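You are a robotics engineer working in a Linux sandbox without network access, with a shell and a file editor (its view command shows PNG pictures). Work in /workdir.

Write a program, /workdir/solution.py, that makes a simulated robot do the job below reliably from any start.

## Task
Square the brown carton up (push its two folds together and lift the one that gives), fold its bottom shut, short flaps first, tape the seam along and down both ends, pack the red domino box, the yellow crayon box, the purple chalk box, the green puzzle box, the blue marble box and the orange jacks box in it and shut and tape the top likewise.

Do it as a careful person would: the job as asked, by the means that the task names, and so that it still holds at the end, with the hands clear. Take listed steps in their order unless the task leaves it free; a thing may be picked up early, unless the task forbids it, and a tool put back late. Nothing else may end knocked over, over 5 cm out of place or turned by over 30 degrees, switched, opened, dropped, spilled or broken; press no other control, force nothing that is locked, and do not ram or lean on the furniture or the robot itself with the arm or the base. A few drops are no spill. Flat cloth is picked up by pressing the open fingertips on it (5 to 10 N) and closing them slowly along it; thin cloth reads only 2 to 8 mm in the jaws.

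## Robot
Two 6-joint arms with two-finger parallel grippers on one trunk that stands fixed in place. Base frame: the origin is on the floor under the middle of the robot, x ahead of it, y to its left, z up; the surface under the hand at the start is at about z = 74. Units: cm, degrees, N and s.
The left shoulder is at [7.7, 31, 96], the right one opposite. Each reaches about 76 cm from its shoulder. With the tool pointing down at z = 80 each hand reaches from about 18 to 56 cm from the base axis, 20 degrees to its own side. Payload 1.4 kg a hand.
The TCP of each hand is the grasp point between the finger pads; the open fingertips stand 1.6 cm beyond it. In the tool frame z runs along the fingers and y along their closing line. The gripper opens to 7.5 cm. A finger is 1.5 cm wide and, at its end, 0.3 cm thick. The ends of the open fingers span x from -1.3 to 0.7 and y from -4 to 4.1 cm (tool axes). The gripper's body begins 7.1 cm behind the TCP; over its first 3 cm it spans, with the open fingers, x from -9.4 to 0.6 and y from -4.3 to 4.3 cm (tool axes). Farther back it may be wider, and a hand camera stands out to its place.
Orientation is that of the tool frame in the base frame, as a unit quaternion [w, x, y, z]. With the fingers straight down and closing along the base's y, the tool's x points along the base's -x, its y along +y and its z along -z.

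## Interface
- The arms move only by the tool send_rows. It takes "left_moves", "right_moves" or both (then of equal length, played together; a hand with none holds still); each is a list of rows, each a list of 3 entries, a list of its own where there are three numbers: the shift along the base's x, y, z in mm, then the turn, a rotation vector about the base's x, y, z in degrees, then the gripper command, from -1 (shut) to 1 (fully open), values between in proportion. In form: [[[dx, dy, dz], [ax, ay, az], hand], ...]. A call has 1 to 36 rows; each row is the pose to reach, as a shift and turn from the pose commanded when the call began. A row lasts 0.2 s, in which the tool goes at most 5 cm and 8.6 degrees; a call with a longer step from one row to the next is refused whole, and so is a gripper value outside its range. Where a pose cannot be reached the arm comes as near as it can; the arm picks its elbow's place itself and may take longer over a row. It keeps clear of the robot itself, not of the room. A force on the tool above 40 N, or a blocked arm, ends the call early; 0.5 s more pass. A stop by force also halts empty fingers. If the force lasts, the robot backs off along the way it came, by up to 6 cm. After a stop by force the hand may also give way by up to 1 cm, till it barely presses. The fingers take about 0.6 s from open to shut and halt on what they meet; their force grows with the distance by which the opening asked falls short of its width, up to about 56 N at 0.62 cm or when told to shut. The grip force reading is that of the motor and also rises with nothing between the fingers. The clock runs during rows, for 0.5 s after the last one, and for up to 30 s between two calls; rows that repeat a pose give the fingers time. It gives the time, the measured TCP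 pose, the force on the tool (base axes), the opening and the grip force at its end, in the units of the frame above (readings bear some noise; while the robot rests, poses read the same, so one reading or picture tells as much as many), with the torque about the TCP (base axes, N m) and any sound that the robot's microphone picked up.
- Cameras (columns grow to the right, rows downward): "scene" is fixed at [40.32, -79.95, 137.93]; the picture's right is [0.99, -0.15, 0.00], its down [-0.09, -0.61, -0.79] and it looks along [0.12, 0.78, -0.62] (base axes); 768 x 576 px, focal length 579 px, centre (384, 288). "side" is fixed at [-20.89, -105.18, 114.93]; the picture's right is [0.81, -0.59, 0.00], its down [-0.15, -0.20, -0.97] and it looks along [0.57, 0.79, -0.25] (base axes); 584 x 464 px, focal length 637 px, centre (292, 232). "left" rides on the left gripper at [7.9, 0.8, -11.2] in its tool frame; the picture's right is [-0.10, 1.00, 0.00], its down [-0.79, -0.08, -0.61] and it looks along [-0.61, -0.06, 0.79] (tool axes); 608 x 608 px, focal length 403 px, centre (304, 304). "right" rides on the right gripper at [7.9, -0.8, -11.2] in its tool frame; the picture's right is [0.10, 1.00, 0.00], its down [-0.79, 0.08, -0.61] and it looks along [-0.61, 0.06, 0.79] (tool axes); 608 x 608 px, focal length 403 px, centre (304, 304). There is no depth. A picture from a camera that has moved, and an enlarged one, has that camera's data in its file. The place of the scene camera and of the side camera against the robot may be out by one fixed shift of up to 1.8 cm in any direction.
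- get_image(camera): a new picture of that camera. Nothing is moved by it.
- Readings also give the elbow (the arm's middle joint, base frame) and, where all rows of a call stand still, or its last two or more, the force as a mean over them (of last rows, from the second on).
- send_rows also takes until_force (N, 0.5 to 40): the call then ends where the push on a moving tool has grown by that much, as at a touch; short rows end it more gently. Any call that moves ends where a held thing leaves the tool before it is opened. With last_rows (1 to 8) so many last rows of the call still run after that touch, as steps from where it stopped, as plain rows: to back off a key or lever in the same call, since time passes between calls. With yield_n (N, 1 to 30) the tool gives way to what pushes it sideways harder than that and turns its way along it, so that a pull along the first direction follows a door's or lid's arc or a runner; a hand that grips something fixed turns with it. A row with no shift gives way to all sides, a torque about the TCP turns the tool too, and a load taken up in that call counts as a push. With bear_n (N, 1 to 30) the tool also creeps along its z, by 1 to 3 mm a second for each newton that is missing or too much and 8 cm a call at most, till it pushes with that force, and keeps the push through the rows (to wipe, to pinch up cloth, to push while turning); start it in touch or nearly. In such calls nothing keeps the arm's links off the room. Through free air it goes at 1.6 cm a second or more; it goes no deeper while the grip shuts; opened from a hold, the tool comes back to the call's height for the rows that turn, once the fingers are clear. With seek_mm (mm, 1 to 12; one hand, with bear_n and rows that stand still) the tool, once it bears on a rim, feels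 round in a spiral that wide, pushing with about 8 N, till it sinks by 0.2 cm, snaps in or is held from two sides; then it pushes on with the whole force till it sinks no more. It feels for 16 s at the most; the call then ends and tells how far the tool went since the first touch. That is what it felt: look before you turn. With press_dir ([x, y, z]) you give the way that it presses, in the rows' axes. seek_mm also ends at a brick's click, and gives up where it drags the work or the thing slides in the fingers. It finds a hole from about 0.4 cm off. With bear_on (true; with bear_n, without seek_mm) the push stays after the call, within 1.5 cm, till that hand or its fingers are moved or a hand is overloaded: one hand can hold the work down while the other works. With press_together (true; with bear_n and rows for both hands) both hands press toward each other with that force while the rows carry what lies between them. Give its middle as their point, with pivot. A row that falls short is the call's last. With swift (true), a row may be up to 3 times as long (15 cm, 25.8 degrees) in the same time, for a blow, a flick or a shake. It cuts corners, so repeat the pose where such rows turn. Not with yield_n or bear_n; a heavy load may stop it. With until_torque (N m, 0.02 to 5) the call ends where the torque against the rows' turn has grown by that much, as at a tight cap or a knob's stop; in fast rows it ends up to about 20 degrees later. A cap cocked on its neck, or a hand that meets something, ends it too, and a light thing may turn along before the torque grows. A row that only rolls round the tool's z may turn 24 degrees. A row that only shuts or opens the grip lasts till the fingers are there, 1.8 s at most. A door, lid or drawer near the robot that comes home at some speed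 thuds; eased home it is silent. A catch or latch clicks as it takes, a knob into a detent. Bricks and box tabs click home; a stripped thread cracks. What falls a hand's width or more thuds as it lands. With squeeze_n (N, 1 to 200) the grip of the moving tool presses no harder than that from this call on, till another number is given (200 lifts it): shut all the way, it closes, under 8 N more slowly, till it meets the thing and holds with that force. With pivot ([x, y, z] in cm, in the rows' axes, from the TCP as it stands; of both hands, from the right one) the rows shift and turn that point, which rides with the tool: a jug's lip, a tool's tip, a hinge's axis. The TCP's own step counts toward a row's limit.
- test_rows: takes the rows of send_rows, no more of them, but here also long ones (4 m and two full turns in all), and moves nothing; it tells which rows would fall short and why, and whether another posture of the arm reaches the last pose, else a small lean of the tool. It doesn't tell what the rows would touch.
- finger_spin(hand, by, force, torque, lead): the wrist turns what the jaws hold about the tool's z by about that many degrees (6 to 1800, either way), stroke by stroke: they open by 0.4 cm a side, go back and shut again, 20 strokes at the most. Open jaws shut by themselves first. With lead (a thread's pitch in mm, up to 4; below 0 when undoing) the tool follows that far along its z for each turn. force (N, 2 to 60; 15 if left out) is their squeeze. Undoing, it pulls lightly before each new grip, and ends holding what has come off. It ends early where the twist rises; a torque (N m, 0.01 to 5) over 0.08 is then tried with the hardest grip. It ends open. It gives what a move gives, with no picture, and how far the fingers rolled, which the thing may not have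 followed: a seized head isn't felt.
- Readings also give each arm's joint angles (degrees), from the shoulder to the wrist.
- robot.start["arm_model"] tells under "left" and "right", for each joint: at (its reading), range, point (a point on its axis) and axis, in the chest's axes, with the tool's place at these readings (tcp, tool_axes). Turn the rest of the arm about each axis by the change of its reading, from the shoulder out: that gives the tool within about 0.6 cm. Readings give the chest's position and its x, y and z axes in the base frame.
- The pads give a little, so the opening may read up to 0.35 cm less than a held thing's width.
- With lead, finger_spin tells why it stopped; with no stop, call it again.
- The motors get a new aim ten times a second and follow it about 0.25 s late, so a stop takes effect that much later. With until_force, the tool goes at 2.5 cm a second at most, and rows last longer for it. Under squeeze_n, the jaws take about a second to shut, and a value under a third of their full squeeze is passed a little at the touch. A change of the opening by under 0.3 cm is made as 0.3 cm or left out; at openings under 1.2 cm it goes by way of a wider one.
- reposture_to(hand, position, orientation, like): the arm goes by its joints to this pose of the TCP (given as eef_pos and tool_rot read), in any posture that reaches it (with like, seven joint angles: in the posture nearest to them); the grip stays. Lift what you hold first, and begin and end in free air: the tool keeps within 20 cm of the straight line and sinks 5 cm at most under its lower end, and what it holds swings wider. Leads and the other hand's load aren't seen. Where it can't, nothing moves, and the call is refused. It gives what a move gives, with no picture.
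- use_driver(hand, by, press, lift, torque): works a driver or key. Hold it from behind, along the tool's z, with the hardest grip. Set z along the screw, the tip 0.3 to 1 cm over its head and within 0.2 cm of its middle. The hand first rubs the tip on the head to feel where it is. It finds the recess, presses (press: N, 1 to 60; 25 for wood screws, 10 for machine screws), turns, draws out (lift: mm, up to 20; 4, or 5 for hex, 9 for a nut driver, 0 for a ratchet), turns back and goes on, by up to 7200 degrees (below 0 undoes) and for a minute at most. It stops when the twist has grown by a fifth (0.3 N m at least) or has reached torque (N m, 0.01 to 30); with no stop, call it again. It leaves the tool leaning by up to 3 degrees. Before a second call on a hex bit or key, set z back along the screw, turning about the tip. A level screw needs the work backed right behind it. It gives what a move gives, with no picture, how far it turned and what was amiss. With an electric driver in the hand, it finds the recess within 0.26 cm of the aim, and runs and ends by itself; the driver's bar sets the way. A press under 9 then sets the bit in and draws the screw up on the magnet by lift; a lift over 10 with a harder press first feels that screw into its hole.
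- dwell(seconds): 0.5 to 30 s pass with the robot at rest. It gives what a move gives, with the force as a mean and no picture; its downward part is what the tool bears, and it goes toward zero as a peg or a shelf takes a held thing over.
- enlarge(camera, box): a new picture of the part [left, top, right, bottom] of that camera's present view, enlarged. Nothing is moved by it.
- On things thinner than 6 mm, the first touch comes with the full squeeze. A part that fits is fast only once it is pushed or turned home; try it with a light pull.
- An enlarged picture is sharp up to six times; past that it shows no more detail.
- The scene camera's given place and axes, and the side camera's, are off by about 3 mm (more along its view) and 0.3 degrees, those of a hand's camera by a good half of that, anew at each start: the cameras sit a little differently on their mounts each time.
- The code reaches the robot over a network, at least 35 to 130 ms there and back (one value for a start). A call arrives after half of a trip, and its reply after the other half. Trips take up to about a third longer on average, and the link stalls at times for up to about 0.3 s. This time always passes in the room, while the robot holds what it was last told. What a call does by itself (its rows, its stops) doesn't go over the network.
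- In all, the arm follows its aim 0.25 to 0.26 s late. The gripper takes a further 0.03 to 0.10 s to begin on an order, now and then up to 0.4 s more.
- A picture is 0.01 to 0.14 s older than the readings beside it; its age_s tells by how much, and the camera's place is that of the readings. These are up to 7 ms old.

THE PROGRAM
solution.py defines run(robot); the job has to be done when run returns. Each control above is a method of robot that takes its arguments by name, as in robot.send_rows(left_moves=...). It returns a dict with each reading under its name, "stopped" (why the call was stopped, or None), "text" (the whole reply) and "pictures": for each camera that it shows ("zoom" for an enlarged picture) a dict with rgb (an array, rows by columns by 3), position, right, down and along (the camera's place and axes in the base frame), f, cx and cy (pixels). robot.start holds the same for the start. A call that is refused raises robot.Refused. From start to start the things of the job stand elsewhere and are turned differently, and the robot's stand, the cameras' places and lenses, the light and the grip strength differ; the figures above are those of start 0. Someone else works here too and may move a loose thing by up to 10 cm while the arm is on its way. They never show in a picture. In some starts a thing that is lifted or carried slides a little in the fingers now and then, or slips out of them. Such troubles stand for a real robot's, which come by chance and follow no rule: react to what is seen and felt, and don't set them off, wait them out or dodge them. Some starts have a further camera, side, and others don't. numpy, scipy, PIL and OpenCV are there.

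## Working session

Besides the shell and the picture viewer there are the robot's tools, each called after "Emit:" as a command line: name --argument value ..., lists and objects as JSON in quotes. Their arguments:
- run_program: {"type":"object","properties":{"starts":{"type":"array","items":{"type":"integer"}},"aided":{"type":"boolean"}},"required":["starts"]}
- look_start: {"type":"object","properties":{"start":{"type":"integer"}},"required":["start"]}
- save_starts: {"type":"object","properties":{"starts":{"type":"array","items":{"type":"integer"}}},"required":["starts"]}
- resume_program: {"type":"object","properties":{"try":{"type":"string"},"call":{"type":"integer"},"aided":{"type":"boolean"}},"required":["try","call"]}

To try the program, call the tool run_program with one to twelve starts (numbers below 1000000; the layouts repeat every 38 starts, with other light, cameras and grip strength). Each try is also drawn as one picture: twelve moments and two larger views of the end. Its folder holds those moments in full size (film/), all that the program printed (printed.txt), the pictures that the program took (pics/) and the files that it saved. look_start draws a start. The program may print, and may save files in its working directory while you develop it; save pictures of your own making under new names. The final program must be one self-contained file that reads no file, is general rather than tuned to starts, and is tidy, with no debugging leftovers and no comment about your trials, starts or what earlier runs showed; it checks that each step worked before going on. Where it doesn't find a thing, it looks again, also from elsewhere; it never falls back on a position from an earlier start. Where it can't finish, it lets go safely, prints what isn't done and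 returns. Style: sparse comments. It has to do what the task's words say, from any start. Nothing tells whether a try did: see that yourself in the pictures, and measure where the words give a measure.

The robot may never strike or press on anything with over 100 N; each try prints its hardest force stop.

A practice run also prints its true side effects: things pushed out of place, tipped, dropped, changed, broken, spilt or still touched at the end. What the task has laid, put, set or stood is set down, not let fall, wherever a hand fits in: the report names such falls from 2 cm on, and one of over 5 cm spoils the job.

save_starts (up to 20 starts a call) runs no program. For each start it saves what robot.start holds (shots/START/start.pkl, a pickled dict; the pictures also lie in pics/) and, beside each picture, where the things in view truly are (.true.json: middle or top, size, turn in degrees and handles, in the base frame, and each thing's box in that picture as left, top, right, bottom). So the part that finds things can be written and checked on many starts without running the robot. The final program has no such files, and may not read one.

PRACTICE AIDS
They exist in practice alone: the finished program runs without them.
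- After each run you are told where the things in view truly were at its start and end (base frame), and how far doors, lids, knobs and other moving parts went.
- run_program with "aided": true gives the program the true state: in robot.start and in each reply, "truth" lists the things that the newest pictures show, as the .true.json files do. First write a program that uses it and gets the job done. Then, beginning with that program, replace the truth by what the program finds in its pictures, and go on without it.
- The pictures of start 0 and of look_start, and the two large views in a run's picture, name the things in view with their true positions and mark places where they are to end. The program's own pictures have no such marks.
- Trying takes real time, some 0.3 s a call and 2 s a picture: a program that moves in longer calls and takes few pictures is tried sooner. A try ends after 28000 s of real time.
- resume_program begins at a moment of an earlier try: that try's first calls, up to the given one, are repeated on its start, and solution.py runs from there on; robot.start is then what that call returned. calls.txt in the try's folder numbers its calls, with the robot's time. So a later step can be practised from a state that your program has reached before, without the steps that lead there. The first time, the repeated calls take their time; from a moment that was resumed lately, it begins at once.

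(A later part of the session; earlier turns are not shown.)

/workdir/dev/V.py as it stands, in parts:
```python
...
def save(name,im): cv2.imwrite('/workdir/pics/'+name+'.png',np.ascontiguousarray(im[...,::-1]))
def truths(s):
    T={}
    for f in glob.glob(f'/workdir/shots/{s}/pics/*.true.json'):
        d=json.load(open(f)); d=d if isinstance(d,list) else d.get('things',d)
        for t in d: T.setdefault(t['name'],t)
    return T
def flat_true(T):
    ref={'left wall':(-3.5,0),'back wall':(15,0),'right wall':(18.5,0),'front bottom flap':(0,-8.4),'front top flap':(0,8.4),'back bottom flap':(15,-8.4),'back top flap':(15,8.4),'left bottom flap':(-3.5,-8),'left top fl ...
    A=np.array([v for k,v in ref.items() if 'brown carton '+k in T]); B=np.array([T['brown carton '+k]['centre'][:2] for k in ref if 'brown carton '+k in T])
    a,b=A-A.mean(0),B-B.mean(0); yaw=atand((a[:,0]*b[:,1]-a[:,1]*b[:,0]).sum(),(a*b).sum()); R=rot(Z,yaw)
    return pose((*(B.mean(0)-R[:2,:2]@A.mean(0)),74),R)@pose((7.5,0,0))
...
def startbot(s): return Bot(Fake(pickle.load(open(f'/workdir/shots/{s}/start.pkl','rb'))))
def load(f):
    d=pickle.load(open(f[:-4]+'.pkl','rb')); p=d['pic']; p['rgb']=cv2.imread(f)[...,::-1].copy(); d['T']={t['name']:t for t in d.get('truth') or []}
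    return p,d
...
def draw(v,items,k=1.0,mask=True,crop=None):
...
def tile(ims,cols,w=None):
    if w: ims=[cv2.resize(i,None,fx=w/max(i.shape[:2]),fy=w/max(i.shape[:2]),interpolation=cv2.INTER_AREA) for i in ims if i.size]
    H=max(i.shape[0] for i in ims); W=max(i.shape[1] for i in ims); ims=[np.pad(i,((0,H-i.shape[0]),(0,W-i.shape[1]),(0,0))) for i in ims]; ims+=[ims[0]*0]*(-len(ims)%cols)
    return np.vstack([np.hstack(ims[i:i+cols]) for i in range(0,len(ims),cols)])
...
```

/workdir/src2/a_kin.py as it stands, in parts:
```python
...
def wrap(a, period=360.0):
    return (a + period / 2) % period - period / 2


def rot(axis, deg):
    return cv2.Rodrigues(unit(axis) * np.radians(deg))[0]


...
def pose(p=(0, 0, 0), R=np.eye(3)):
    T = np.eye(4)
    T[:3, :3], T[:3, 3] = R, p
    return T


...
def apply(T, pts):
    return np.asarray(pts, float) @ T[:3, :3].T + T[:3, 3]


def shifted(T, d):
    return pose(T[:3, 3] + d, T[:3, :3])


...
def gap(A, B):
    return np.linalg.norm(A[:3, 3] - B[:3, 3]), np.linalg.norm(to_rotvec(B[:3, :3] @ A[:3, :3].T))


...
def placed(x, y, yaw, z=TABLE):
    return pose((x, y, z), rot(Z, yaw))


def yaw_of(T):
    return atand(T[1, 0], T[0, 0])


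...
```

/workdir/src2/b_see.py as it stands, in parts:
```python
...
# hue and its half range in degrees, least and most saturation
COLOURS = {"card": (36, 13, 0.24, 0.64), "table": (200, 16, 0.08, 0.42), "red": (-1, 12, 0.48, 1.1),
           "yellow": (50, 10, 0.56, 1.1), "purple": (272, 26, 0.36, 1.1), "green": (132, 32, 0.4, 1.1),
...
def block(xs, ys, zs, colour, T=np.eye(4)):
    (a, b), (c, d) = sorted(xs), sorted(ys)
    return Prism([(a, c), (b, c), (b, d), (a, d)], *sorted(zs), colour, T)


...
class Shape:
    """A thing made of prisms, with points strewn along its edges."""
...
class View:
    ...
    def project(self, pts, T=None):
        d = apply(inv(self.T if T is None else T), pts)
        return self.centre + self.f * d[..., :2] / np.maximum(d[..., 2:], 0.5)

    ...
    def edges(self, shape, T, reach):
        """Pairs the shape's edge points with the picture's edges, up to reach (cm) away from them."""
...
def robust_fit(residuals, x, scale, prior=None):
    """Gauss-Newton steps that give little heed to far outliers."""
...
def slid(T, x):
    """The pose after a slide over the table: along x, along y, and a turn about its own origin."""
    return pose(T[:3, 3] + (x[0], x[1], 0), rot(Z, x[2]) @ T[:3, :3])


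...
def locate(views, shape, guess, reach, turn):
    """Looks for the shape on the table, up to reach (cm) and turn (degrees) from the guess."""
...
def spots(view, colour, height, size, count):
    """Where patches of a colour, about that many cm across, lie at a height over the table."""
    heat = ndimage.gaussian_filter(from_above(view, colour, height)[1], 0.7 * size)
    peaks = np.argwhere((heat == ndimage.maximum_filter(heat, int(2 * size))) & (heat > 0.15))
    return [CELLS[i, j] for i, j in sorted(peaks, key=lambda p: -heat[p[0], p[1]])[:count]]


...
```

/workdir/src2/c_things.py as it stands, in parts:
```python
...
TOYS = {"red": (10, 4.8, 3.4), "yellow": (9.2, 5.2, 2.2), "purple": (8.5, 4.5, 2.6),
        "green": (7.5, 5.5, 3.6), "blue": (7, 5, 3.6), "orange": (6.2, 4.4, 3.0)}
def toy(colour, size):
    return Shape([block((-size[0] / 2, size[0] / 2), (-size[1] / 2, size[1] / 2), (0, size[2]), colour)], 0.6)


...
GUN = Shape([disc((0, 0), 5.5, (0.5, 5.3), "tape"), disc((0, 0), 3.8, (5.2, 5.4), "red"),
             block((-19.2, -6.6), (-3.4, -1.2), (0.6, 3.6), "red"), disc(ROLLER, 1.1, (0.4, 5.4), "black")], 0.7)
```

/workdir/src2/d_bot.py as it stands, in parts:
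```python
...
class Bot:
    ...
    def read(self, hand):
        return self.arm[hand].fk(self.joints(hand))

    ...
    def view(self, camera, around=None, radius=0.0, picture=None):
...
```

View /workdir/pics/a.png

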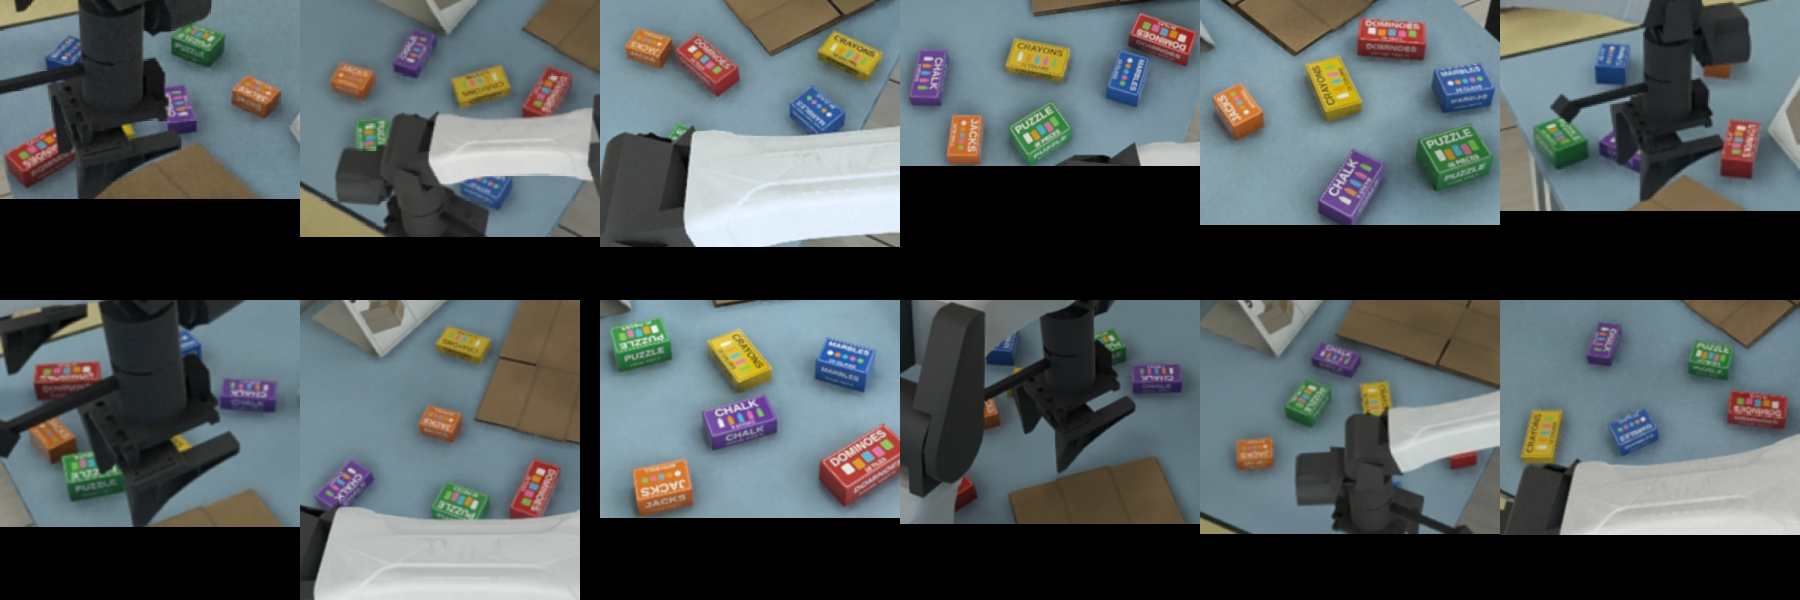

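```bash
cd /workdir; python3 - <<'EOF'
p='src2/b_see.py'; s=open(p).read()
i=s.index('COLOURS = {'); j=s.index('CELLS =')
s=s[:i]+'''COLOURS = {"card": (37, 10, 0.25, 0.57), "table": (201, 14, 0.12, 0.38), "red": (1, 11, 0.38, 1.1),
           "yellow": (51, 9, 0.54, 1.1), "purple": (264, 24, 0.3, 1.1), "green": (133, 28, 0.3, 1.1),
           "blue": (217, 12, 0.45, 1.1), "orange": (24, 8, 0.47, 1.1), "tape": (33, 8, 0.52, 1.1),
           "white": (0, 999, -1, 0.13)}
'''+s[j:]
open(p,'w').write(s)
EOF
cat >> dev/V.py <<'EOF'
def fitted(s):
    b=startbot(s); v=b.view('scene',picture=b.last['pictures']['scene']); v.T=pickle.load(open('/tmp/scenefits.pkl','rb'))[s]; return b,v
EOF
cat > /tmp/t8.py <<'EOF'
exec(open('/workdir/dev/V.py').read())
def sign(w,h,t): return Shape([block((0,.4),(-w/2,w/2),(0,h),'white',pose(R=rot(Y,t)))],1.0)
ims=[]
for s in (6,12,25,35,2,10,22,4):
    b,v=fitted(s); C=flat_true(truths(s)); best=None
    for t in (20,30,40):
        S=locate([v],sign(42,29.7,t),placed(72,-20,0),14,8)
        if best is None or S.score>best[0].score: best=S,t
    S,t=best; x=np.array([0,0,0,42,29.7,t.__float__()]); T0=S.T
    for reach in (3,2,1.5,1,.6,.4,.3):
        sh=sign(*x[3:]); p,at,n,c=v.edges(sh,slid(T0,x),reach); loc=apply(pose(R=rot(Y,-x[5])),p)/(1,x[3],x[4]); x0=x.copy()
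        fn=lambda d:((v.project(apply(slid(T0,x0+d)@pose(R=rot(Y,(x0+d)[5])),loc*(1,*(x0+d)[3:5])))-at)*n).sum(1)
        d,_=robust_fit(fn,0*x,reach*2); x=x0+d
    print(s,slid(T0,x)[:2,3],round(yaw_of(slid(T0,x))),x[3:],round(S.score,2),C[:2,3]); ims.append(draw(v,[(sign(*x[3:]),slid(T0,x))],1.5,crop=20))
save('a',tile(ims,4,400))
EOF
python3 /tmp/t8.py
```

```text
6 [ 81.34 -32.44] 2 [42.49 30.15 30.02] 0.21 [ 53.6  -26.32]
12 [ 69.43 -27.91] 1 [42.17 30.15 30.03] 0.34 [ 48.6  -34.22]
25 [ 75.14 -28.73] -4 [42.7  30.37 29.88] 0.25 [ 45.96 -24.33]
35 [ 68.63 -37.66] -7 [41.6  30.26 44.2 ] -0.04 [ 44.41 -36.15]
2 [ 64.98 -25.43] 0 [42.21 30.08 29.94] 0.41 [ 40.48 -29.28]
10 [ 63.14 -27.66] 2 [42.36 29.72 30.14] 0.43 [ 46.25 -19.27]
22 [ 74.67 -13.92] 2 [42.36 30.4  29.84] 0.38 [ 44.02 -25.5 ]
4 [ 70.75 -28.47] 2 [42.33 30.28 30.27] 0.35 [ 48.5  -30.53]
```

View /workdir/pics/a.png

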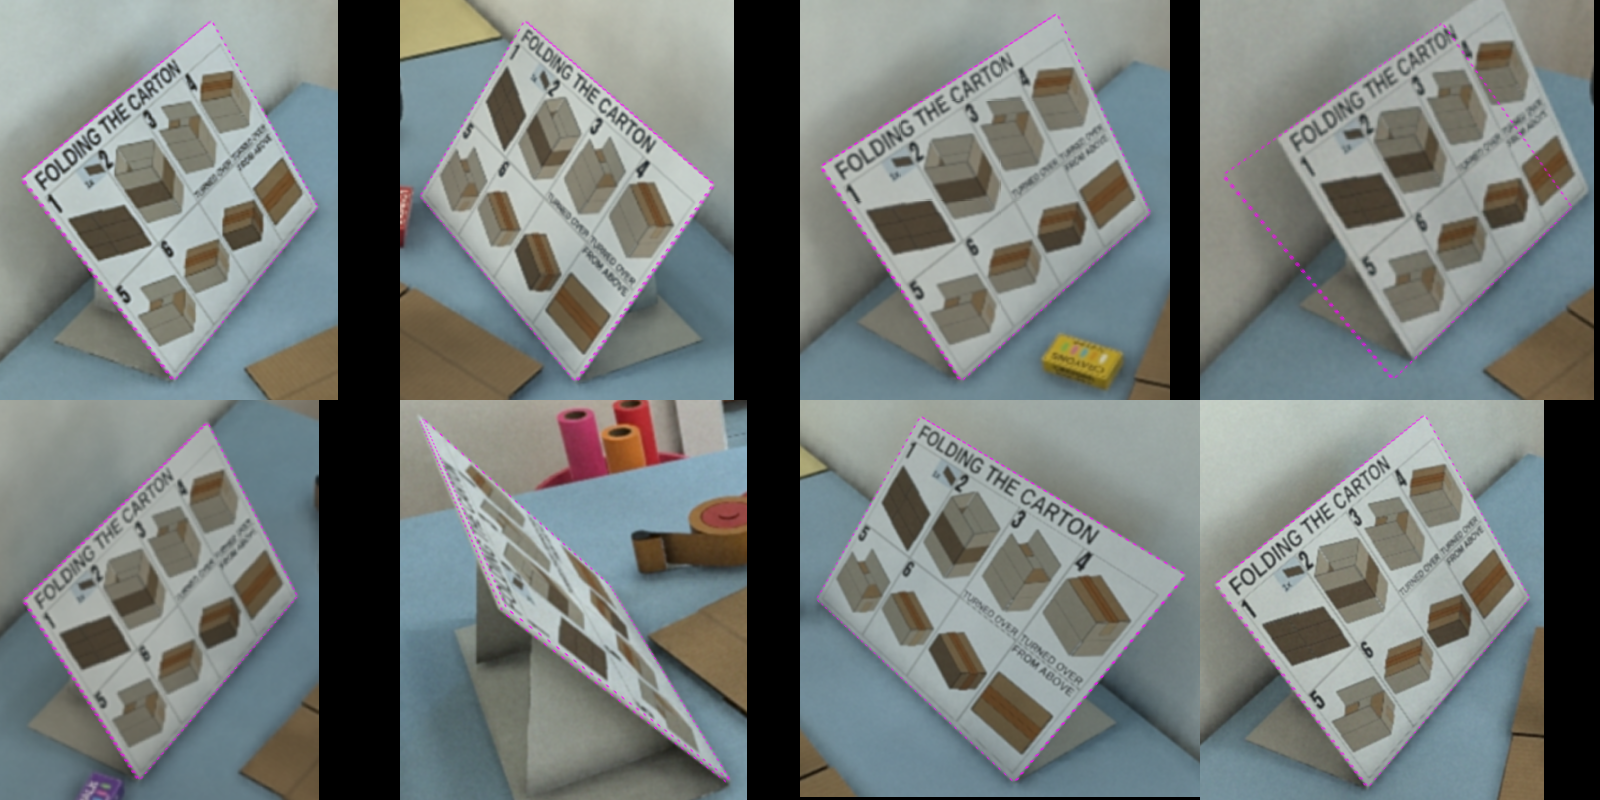

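```bash
cd /workdir; cat >> src2/c_things.py <<'EOF'
SIGN = Shape([block((0, 0.4), (-21.1, 21.1), (0, 30.1), "white", pose(R=rot(Y, 30)))], 1.5)
EOF
cat > /tmp/t9.py <<'EOF'
exec(open('/workdir/dev/V.py').read())
from multiprocessing import Pool
def one(s):
    b,v=fitted(s); T=truths(s); C=flat_true(T); out=[]; t0=time.time()
    for p in spots(v,'card',.5,20,2):
        S=locate([v],FLAT,pose(p),8,180); d=gap(S.T,C); out.append(('card',s,d[0]<2.5 and d[1]<4,*d,S.score,S.share,S.count))
    t1=time.time(); S=locate([v],SIGN,shifted(pose(C[:3,3]),(24,0,0)),24,45); out.append(('sign',s,True,*S.T[:2,3],S.score,S.share,S.count)); t2=time.time()
    for k,t in T.items():
        c=k.split()[0]
        if c in TOYS and k.endswith('box'):
            sh=toy(c,TOYS[c]); U=placed(*t['centre'][:2],t['yaw'])
            for p in spots(v,c,TOYS[c][2]*.7,4,3):
                S=locate([v],sh,pose(p),3,90); d=gap(S.T,U)[0],abs(wrap(yaw_of(S.T)-t['yaw'],180)); out.append((c,s,d[0]<1.5 and d[1]<15,*d,S.score,S.share,S.count))
    t3=time.time()
    for p in spots(v,'tape',4,8,2):
        S=locate([v],GUN,pose(p),4,180); out.append(('gun',s,S.T[1,3]<-35 and abs(yaw_of(S.T))<25,*S.T[:2,3],S.score,S.share,S.count,yaw_of(S.T)))
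    if s==2: print(t1-t0,t2-t1,t3-t2,time.time()-t3)
    return out
R=sum(Pool(2).map(one,range(38)),[]); pickle.dump(R,open('/tmp/R.pkl','wb'))
for k in ['card','sign',*TOYS,'gun']:
    for ok in (True,False):
        A=np.array([r[3:8] for r in R if r[0]==k and r[2]==ok])
        if len(A): print(k,ok,len(A),*np.percentile(A,[0,15,50,100] if ok else [50,100],axis=0))
print([(r[1],*np.round(r[3:],1).tolist()) for r in R if r[0]=='card' and not r[2] and r[3]<20])
print([(r[1],*np.round(r[3:7],1).tolist()) for r in R if r[0]=='sign' and r[5]<.2])
print([(r[0],r[1],*np.round(r[3:],1).tolist()) for r in R if r[0] in TOYS and not r[2] and r[5]>.3])
EOF
python3 /tmp/t9.py
```

```text
0.7791340351104736 0.2809925079345703 0.38434672355651855 0.439223051071167
card True 37 [  0.     0.     0.51   0.59 193.  ] [  0.     0.01   0.76   0.78 219.  ] [  0.01   0.02   0.9    0.86 270.  ] [  1.51   0.12   1.01   1.   282.  ]
card False 33 [ 48.79  86.88  -0.3    0.26 273.  ] [109.21 179.95   0.36   0.51 289.  ]
sign True 38 [ 57.66 -42.32   0.28   0.6  104.  ] [ 64.34 -28.61   0.32   0.68 115.75] [ 71.13 -22.93   0.41   0.78 142.  ] [ 85.44  33.15   0.57   0.96 144.  ]
red True 35 [ 0.02  0.04  0.4   0.75 36.  ] [ 0.04  0.21  0.6   0.82 49.  ] [ 0.12  0.59  0.7   0.95 93.  ] [ 1.45  2.44  0.87  1.   93.  ]
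red False 67 [67.19 31.66  0.05  0.51 58.  ] [123.82  88.95   0.65   1.    93.  ]
yellow True 38 [ 0.02  0.    0.27  0.77 11.  ] [ 0.07  0.17  0.47  0.83 64.55] [ 0.12  0.35  0.68  0.96 84.  ] [ 1.39  2.14  1.02  1.   84.  ]
yellow False 1 [ 2.66 88.74  0.49  1.   14.  ] [ 2.66 88.74  0.49  1.   14.  ]
purple True 59 [ 0.01  0.04  0.45  0.79 20.  ] [ 0.04  0.26  0.53  0.84 67.4 ] [ 0.11  0.4   0.72  0.92 78.  ] [ 1.19  1.47  1.    1.   78.  ]
purple False 2 [ 2.99  0.12  0.47  0.84 68.  ] [ 2.99  0.12  0.47  0.84 68.  ]
green True 32 [ 0.01  0.03  0.16  0.61 36.  ] [ 0.07  0.18  0.69  0.87 58.65] [ 0.12  0.52  0.82  0.95 84.  ] [ 1.19  1.68  1.03  1.   84.  ]
green False 5 [ 1.53 89.07  0.79  1.   37.  ] [ 2.84 89.98  0.83  1.   51.  ]
blue True 22 [0.02 0.16 0.38 0.71 9.  ] [ 0.06  0.34  0.57  0.8  23.6 ] [ 0.14  0.63  0.69  0.91 67.5 ] [ 1.32 14.92  1.08  1.   78.  ]
blue False 3 [ 1.64 71.25  0.44  1.    8.  ] [ 2.33 88.94  0.45  1.   13.  ]
orange True 30 [0.03 0.02 0.3  0.76 5.  ] [ 0.05  0.13  0.54  0.85 54.  ] [ 0.13  0.72  0.69  0.95 66.  ] [ 1.15  2.3   0.95  1.   66.  ]
orange False 84 [62.84 37.34 -0.24  0.41 66.  ] [123.14  88.65   0.78   0.88  66.  ]
gun True 31 [ 40.43 -80.53  -0.67   0.19  32.  ] [ 48.79 -59.56  -0.45   0.25  62.5 ] [ 59.43 -54.77   0.55   0.8  141.  ] [ 74.94 -38.56   0.98   1.   197.  ]
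gun False 44 [ 66.47 -32.32  -0.52   0.34 175.  ] [ 89.31  40.76   0.98   0.97 199.  ]
[(32, 2.7, 0.0, 0.4, 0.5, 238.0)]
[]
[('red', 0, 71.5, 33.7, 0.5, 0.5, 38.0), ('red', 1, 59.9, 63.9, 0.3, 0.3, 47.0), ('red', 2, 96.2, 13.9, 0.4, 0.5, 80.0), ('orange', 2, 113.1, 9.0, 0.5, 0.7, 66.0), ('orange', 4, 92.2, 80.5, 0.6, 0.7, 23.0), ('blue', 6, 1.5, 88.9, 0.4, 1.0, 13.0), ('red', 8, 75.8, 82.3, 0.4, 0.5, 24.0), ('yellow', 8, 2.7, 88.7, 0.5, 1.0, 14.0), ('red', 9, 72.7, 81.3, 0.5, 0.5, 34.0), ('red', 10, 100.2, 68.4, 0.5, 0.6, 93.0), ('orange', 10, 94.2, 17.3, 0.4, 0.6, 51.0), ('red', 11, 62.1, 54.1, 0.5, 0.6, 22.0), ('red', 13, 91.2, 72.4, 0.5, 0.6, 83.0), ('red', 13, 62.0, 19.1, 0.5, 0.8, 52.0), ('orange', 13, 112.3, 50.3, 0.4, 0.7, 66.0), ('red', 14, 72.7, 37.3, 0.5, 0.5, 43.0), ('green', 14, 1.2, 89.2, 0.5, 0.7, 51.0), ('orange', 16, 83.5, 74.6, 0.3, 0.7, 22.0), ('red', 17, 62.8, 12.2, 0.5, 0.8, 22.0), ('orange', 19, 98.8, 11.3, 0.5, 0.6, 54.0), ('orange', 19, 98.9, 11.3, 0.5, 0.6, 54.0), ('red', 20, 68.6, 83.0, 0.4, 1.0, 10.0), ('red', 22, 83.0, 28.4, 0.4, 0.6, 32.0), ('red', 23, 67.2, 46.5, 0.5, 0.4, 44.0), ('blue', 23, 1.6, 24.7, 0.4, 1.0, 8.0), ('red', 24, 65.1, 34.2, 0.4, 0.4, 34.0), ('red', 25, 1.8, 23.5, 0.3, 0.5, 29.0), ('red', 26, 70.5, 8.0, 0.4, 0.6, 34.0), ('green', 26, 1.5, 89.1, 0.8, 1.0, 23.0), ('orange', 26, 92.0, 37.6, 0.4, 0.6, 39.0), ('orange', 27, 113.2, 3.6, 0.5, 0.6, 54.0), ('green', 29, 1.5, 90.0, 0.4, 1.0, 9.0), ('red', 31, 71.0, 12.9, 0.5, 0.4, 77.0), ('red', 32, 104.8, 22.0, 0.7, 0.5, 37.0), ('purple', 32, 3.0, 0.1, 0.5, 0.8, 68.0), ('purple', 32, 3.0, 0.1, 0.5, 0.8, 68.0), ('green', 32, 2.8, 0.2, 0.8, 1.0, 37.0), ('green', 32, 2.8, 0.2, 0.8, 1.0, 37.0), ('orange', 32, 2.7, 0.9, 0.8, 0.8, 66.0), ('red', 34, 69.3, 9.9, 0.6, 0.8, 19.0), ('red', 35,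 92.5, 83.4, 0.5, 0.5, 32.0), ('red', 35, 73.3, 12.1, 0.5, 0.7, 26.0), ('red', 35, 73.5, 11.0, 0.5, 0.7, 39.0), ('red', 37, 85.2, 76.0, 0.4, 0.6, 34.0)]
```

```bash
cd /workdir; grep -h -A6 "tumble(" exp/e1[3-9].py exp/e2*.py | head -40; grep -h "SQ" runs/0[23]*/log.txt | cut -c1-200; grep -v "^\[" runs/027_start8/log.txt | cut -c1-170 | head -40
```

```text
    tumble(b,c,u,vec(44,-13,74+15.3),-Y,74+19.5); checkpoint(b,'stand')
--
    tumble(b,c,u,vec(44,-13,74+15.3),-Y,74+19.5); checkpoint(b,'stand')
    B=box_frame(b); fold_short(b,B); B=box_frame(b); u,v=B[:3,0],B[:3,1]
    snap(b,'short2',B[:3,3],r=22,cams=('scene',)); checkpoint(b,'short')
    def N(a,r=5.5,off=.4):
        d=v*sind(a)+Z*cosd(a); n=-v*cosd(a)+Z*sind(a); ln=np.interp(a,[0,90],[50,30])
        return eased('right',tipat(apply(B,(0,-7.5,0))+d*r+n*off,aim(-Z*cosd(ln)+v*sind(ln),u)))
    b.move(right=shifted(b.goal('right'),u*3-v*8),left=shifted(b.goal('left'),-u*5))
SQ [16.5, 20.9, 28.9, 42.0, 56.4, 70.6, 84.4, 94.5, 94.4, 93.8, 119.7, 125.9, 135.0] 91.3 [0.38 4.21 0.23]
   mid [ 43.81 -14.82  81.9 ] u [-0.01 -1.    0.  ] topdir 0 91.1
   mid [ 43.43 -14.54  85.13] u [-0.   -1.    0.06] topdir -14 90.7
   mid [ 43.09 -14.6   87.72] u [-0.   -1.    0.06] topdir -32 90.7
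   mid [ 39.33 -14.65  89.8 ] u [-0.02 -1.    0.06] topdir -113 90.7
  TRUE lift [33.0, -14.7, 89.2] yaw -91.0 tilt 87 wall 90.7 
   mid [ 44.17 -12.69  89.9 ] u [-0.02 -1.    0.02] topdir -94 90.7
   mid [ 44.61 -12.6   86.13] u [-0.03 -1.   -0.  ] topdir -90 90.7
   mid [ 44.38 -12.63  86.13] u [-0.02 -1.    0.  ] topdir -90 90.5
  TRUE free [36.7, -12.5, 86.1] yaw -91.0 tilt 90 wall 90.5 
CHECKPOINT stand call 80
  TRUE in [36.7, -15.8, 86.1] yaw -93.0 tilt 90 wall 87.3 lbf=19.9 rbf=108.9
  TRUE short [36.7, -15.8, 86.1] yaw -93.0 tilt 90 wall 87.3 lbf=19.9 rbf=108.9
out [36.4, -19.5, 86.1] yaw -92.0 tilt 90 wall 87.8 lbf=7.3 rbf=61.6
  TRUE short2 [36.4, -19.5, 86.1] yaw -92.0 tilt 90 wall 87.8 lbf=7.3 rbf=61.6
CHECKPOINT short call 98
15 [37.3, -19.8, 86.1] yaw -90.0 tilt 90 wall 87.6 lbf=7.3 rbf=61.6
30 [38.7, -20.0, 86.1] yaw -90.0 tilt 90 wall 87.4 lbf=7.3 rbf=61.5
45 [39.8, -19.9, 86.1] yaw -90.0 tilt 90 wall 87.4 lbf=7.3 rbf=61.5
60 [40.7, -20.0, 86.1] yaw -90.0 tilt 90 wall 87.3 lbf=7.3 rbf=61.5
75 [41.4, -20.1, 86.1] yaw -90.0 tilt 90 wall 87.2 lbf=7.3 rbf=61.5
90 [41.8, -20.1, 86.1] yaw -89.0 tilt 90 wall 87.2 lbf=7.3 rbf=61.5
  TRUE long [41.8, -20.1, 86.1] yaw -89.0 tilt 90 wall 87.2 lbf=7.3 rbf=61.5
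```

```bash
cd /workdir; grep -v "^\[" runs/040_start8/log.txt | cut -c1-170 | head -30;  grep -v "^\[" runs/039_start8/log.txt | cut -c1-170 | head -14; cat exp/e23.py; cut -c1-170 runs/045_start8/log.txt | head -24
```

```text
0 [35.2, -13.4, 86.1] yaw -89.0 tilt 90 wall 91.1 bbf=90.3 lbf=90.0 rbf=90.0 -0.1 -0.1
10 [35.3, -13.4, 86.1] yaw -89.0 tilt 90 wall 91.1 bbf=90.3 fbf=6.2 lbf=90.0 rbf=90.0 -0.0 -0.3
20 [35.3, -13.4, 86.1] yaw -89.0 tilt 90 wall 91.1 bbf=90.3 fbf=11.1 lbf=90.0 rbf=90.0 0.5 -0.3
32 [35.3, -13.4, 86.1] yaw -89.0 tilt 90 wall 91.1 bbf=90.3 fbf=23.1 lbf=90.0 rbf=90.0 0.6 -0.3
45 [35.3, -13.4, 86.1] yaw -89.0 tilt 90 wall 91.1 bbf=90.3 fbf=54.1 lbf=90.0 rbf=90.0 -0.7 -0.3
60 [35.3, -13.4, 86.1] yaw -89.0 tilt 90 wall 91.1 bbf=90.3 fbf=75.3 lbf=90.0 rbf=90.0 -0.9 -0.2
75 [35.3, -13.4, 86.1] yaw -89.0 tilt 90 wall 91.1 bbf=90.3 fbf=80.1 lbf=90.0 rbf=90.0 -0.0 -0.0
90 [35.8, -13.4, 86.1] yaw -89.0 tilt 90 wall 91.1 bbf=90.3 btf=4.1 fbf=86.7 lbf=90.0 rbf=90.0 0.8 0.4
  TRUE held [35.8, -13.4, 86.1] yaw -89.0 tilt 90 wall 91.1 bbf=90.3 fbf=87.1 ftf=-4.0 lbf=90.0 rbf=90.0
CHECKPOINT held call 213
down [37.0, -12.5, 86.1] yaw -91.0 tilt 90 wall 89.6 lbf=89.3 rbf=86.3
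pinch [37.2, -12.9, 86.1] yaw -90.0 tilt 90 wall 90.0 bbf=15.6 lbf=84.0 rbf=79.6
51 [37.0, -13.4, 86.1] yaw -90.0 tilt 90 wall 92.0 bbf=50.0 lbf=88.6 rbf=85.2
regrip [36.8, -13.5, 86.1] yaw -89.0 tilt 90 wall 91.8 bbf=50.0 btf=1.5 lbf=88.5 rbf=85.4
0.32
r out [36.3, -13.5, 86.2] yaw -91.0 tilt 90 wall 92.2 bbf=48.7 fbf=-1.3 lbf=88.6 rbf=84.9
76 [36.3, -13.6, 86.1] yaw -91.0 tilt 90 wall 92.3 bbf=73.4 fbf=-1.3 lbf=89.3 rbf=87.9
r on [36.3, -13.6, 86.1] yaw -90.0 tilt 90 wall 92.3 bbf=74.7 fbf=-1.3 lbf=89.3 rbf=88.1
l open [36.0, -13.6, 86.1] yaw -90.0 tilt 90 wall 92.3 bbf=79.9 btf=-2.2 fbf=-1.3 lbf=89.4 rbf=88.6
l out [35.1, -13.3, 86.1] yaw -89.0 tilt 90 wall 92.0 bbf=84.2 btf=-2.7 fbf=-1.3 lbf=89.5 rbf=89.1
pinned [35.2, -13.4, 86.1] yaw -89.0 tilt 90 wall 91.1 bbf=90.3 fbf=-1.3 lbf=90.0 rbf=90.0
CHECKPOINT far call 171
0 [35.3, -13.4, 86.1] yaw -89.0 tilt 90 wall 91.1 bbf=90.3 lbf=90.0 rbf=90.0 -0.1
15 [36.4, -13.3, 86.1] yaw -89.0 tilt 90 wall 91.1 bbf=90.3 btf=8.6 fbf=5.6 ftf=-1.5 lbf=90.0 rbf=90.0 -0.4
def main(robot):
    b,st=begin(robot,'042_start8/gun'); B,hold=st['B'],st['hold']; u,v=B[:3,0],B[:3,1]
    strip(b,B,hold); a=b.arm['right']
    T=b.goal('left'); b.move(left=shifted(T,4*Z),push={'left':0*Z},step=1); b.move(left=shifted(T,8*Z-10*u))
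    G=pose((41.7,-63.2,74),rot(Z,-117)); b.swing(right=[gun_pose(B,hold,25,6,30),shifted(G@hold,10*Z)]); b.settle('right'); b.move(right=shifted(G@hold,1.5*Z),step=1.5)
    a.weight=0; b.move(right=G@hold,step=.5); b.jaws(right=7.5); a.tip=FINGERTIP; b.move(right=shifted(G@hold,10*Z)); gun_frame(b,G)
    checkpoint(b,'laid',B=B,hold=hold,G0=st['G0'])
    b.jaws(left=0,right=0); b.swing(right=pose((42,-35,100),rot(Y,-20)@DOWN))
    couple(b,B,-3.5,0,100,90,7.85,7); snap(b,'t1',B[:3,3],r=22,cams=('scene',))
    couple(b,B,-3.5,100,180,180,11.35,5); snap(b,'t2',B[:3,3],r=22,cams=('scene',))
    checkpoint(b,'turned',B=B,hold=hold,G0=st['G0'])
on to 11.5,-5.9 f -3.0,0.0 -> [11.3  0.1 -5.6] y -0.1  
up to 11.3,-5.9 f -5.0,1.0 -> [11.   0.3 -5.1] y -0.2  
up to 11.0,-3.9 f -5.0,1.0 -> [11.   0.2 -3.7] y -0.3 rip 
up to 11.0,-1.9 f -5.0,1.0 -> [11.   0.2 -1.8] y -0.5 rip 
up to 11.0,-0.4 f -5.0,1.0 -> [10.9  0.3  0.2] y -0.6  
edge to 10.6,0.8 f -5.0,0.0 -> [ 6.1 -1.6  1.8] y 0.3 rip 
over to 10.1,1.8 f -1.0,0.0 -> [8.5 0.2 1.7] y 0.2  
over to 8.9,1.8 f 0.0,0.0 -> [8.8 0.5 2. ] y -0.1  
press to 8.9,1.6 f -1.5,-5.0 -> [ 8.6 -0.5  1.5] y 0.2  
top to 7.5,1.6 f -2.0,-7.0 -> [ 6.4 -0.6  1.4] y 0.5 rip 
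top to 5.5,1.4 f -2.0,-7.0 -> [ 4.1 -0.1  1.4] y 0.6 rip 
top to 4.0,1.4 f -2.0,-7.0 -> [2.6 0.3 1.4] y 0.4  
top to 2.0,1.4 f -2.0,-7.0 -> [0.7 0.2 1.6] y 0.3 rip ([35.9, -13.3, 86.1], -89.0, 90) 88.1 90.3
top to 0.0,1.6 f -2.0,-7.0 -> [-0.8 -0.4  1.6] y 0.6  
top to -2.0,1.6 f -2.0,-7.0 -> [-3.4 -0.1  1.6] y 0.7 rip 
tilt40 to -2.0,1.6 f 0.0,-5.0 -> [-2.3  0.6  1.8] y 0.3  
tilt48 to -2.0,1.6 f 0.0,-5.0 -> [-1.6  1.3  3.1] y -0.5  
tilt54 to -2.0,1.6 f 0.0,-5.0 -> [-1.3  1.4  4.2] y -1.3  
tilt60 to -2.0,1.6 f 0.0,-5.0 -> [-0.9  1.5  5.5] y -2.0  
tilt66 to -2.0,1.6 f 0.0,-5.0 -> [-0.2  1.6  6.7] y -2.0  
lift to -2.0,4.6 f 0.0,0.0 -> [-0.3  0.6  7.1] y -2.0  
away to 8.0,10.6 f 0.0,0.0 -> [ 8.1 -1.5 10.3] y -2.0 snap 
  TRUE strip [36.0, -13.3, 86.1] yaw -89.0 tilt 90 wall 91.1 bbf=90.3 fbf=88.2 ftf=-5.4 lbf=90.0 rbf=90.0
  GUN [41.9, -62.5, 76.9] -117.0 0
```

```bash
cd /workdir; grep -B4 "tumble(b,c" exp/e13.py | cut -c1-220; grep -l "fold_short(b" exp/*.py; cut -c1-150 runs/032_start8/log.txt | head -12; grep -h "fold_near\|pick_gun\|fold_far" exp/e1[89].py exp/e2[012].py | cut -c1-220 | sort -u
```

```text
exp/e18.py
exp/sq.py
12 2.0 [0.  0.3] [36.7, -12.4, 86.1] yaw -91.0 tilt 90 wall 90.4 lbf=8.2 rbf=8.2
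28 2.5 [0.5 0.6] [36.7, -12.4, 86.1] yaw -91.0 tilt 90 wall 90.4 lbf=17.8 rbf=19.2
44 3.7 [0.3 0.2] [36.7, -12.4, 86.1] yaw -91.0 tilt 90 wall 89.8 lbf=35.7 rbf=39.3
60 4.3 [0.2 0. ] [36.7, -12.4, 86.1] yaw -91.0 tilt 90 wall 89.5 lbf=53.8 rbf=55.7
76 4.8 [ 0.7 -0.3] [36.7, -12.4, 86.1] yaw -91.0 tilt 90 wall 89.5 lbf=67.6 rbf=80.3
92 5.4 [ 0.1 -0.7] [36.7, -12.4, 86.1] yaw -91.0 tilt 90 wall 89.5 lbf=106.8 rbf=102.0
108 5.3 [-1.2 -1. ] [36.7, -12.4, 86.1] yaw -91.0 tilt 90 wall 89.6 lbf=135.9 rbf=119.1
120 3.9 [-0.6 -0.7] [36.7, -12.4, 86.1] yaw -91.0 tilt 90 wall 89.6 lbf=139.4 rbf=127.9
  TRUE short [36.7, -12.4, 86.1] yaw -91.0 tilt 90 wall 89.6 lbf=139.7 rbf=129.8
out [36.8, -12.5, 86.1] yaw -90.0 tilt 90 wall 89.5 lbf=76.5 rbf=68.2
CHECKPOINT short call 118
in [40.1, -12.1, 86.1] yaw -90.0 tilt 90 wall 88.7 lbf=76.3 rbf=68.1
    B=box_frame(b); fold_near(b,B); checkpoint(b,'held',B=box_frame(b))
```

```bash
cd /workdir; grep -n -B5 "tumble(b,c" exp/e*.py | cut -c1-240 | head -24; cat exp/e21.py | head -12 | cut -c1-240
```

```text
exp/e17.py-1-def main(robot):
exp/e17.py-2-    b,_=begin(robot); square(b,flat_frame(truth(robot.start))); checkpoint(b,'square')
exp/e17.py-3-    C,th=tube_frame(alltruth(b))
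exp/e17.py-4-    if DRY: th=90
exp/e17.py-5-    c=apply(C,(7.5*cosd(th),-3.6,7.5*sind(th))); u=unit(C[:3,0]*(1,1,0))
exp/e17.py:6:    tumble(b,c,u,vec(44,-13,74+15.3),-Y,74+19.5); checkpoint(b,'stand')
--
exp/e18.py-1-def main(robot):
exp/e18.py-2-    b,_=begin(robot,'026_start8/square')
exp/e18.py-3-    C,th=tube_frame(alltruth(b))
exp/e18.py-4-    c=apply(C,(7.5*cosd(th),-3.6,7.5*sind(th))); u=unit(C[:3,0]*(1,1,0))
exp/e18.py:5:    tumble(b,c,u,vec(44,-13,74+15.3),-Y,74+19.5); checkpoint(b,'stand')
def main(robot):
    b,st=begin(robot,'042_start8/gun'); B,hold=st['B'],st['hold']; u=B[:3,0]
    P=lambda *a,**k: gun_pose(B,hold,*a,**k); L=lambda t,full=True: gunlog(b,B,hold,t,full)
    V=lambda t,x=0: snap(b,t,apply(B,(x,0,2)),r=16,cams=('side',))
    b.move(right=P(12.4,-4,12),push={'right':-3*u},step=1); x0=L('on')[0]
    for z in np.arange(-2,4,.7):
        b.move(right=P(x0,z,12),push={'right':-3*u+3*Z},step=.7,rows=2); r=L('up',False)
        if r[0]<x0-.8 or (DRY and z>2): break
    z0=r[2]+.2
    b.move(right=P(x0-2.5,z0,8),push={'right':-4*u-3*Z},rows=3); L('edge')
    b.move(right=P(x0-3.5,z0,8),push={'right':-4*u-12*Z},rows=3); z0=L('press')[2]
    b.move(right=P(3.5,z0,5),push={'right':-4*u-16*Z},step=.6); L('top'); V('top',4)
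```

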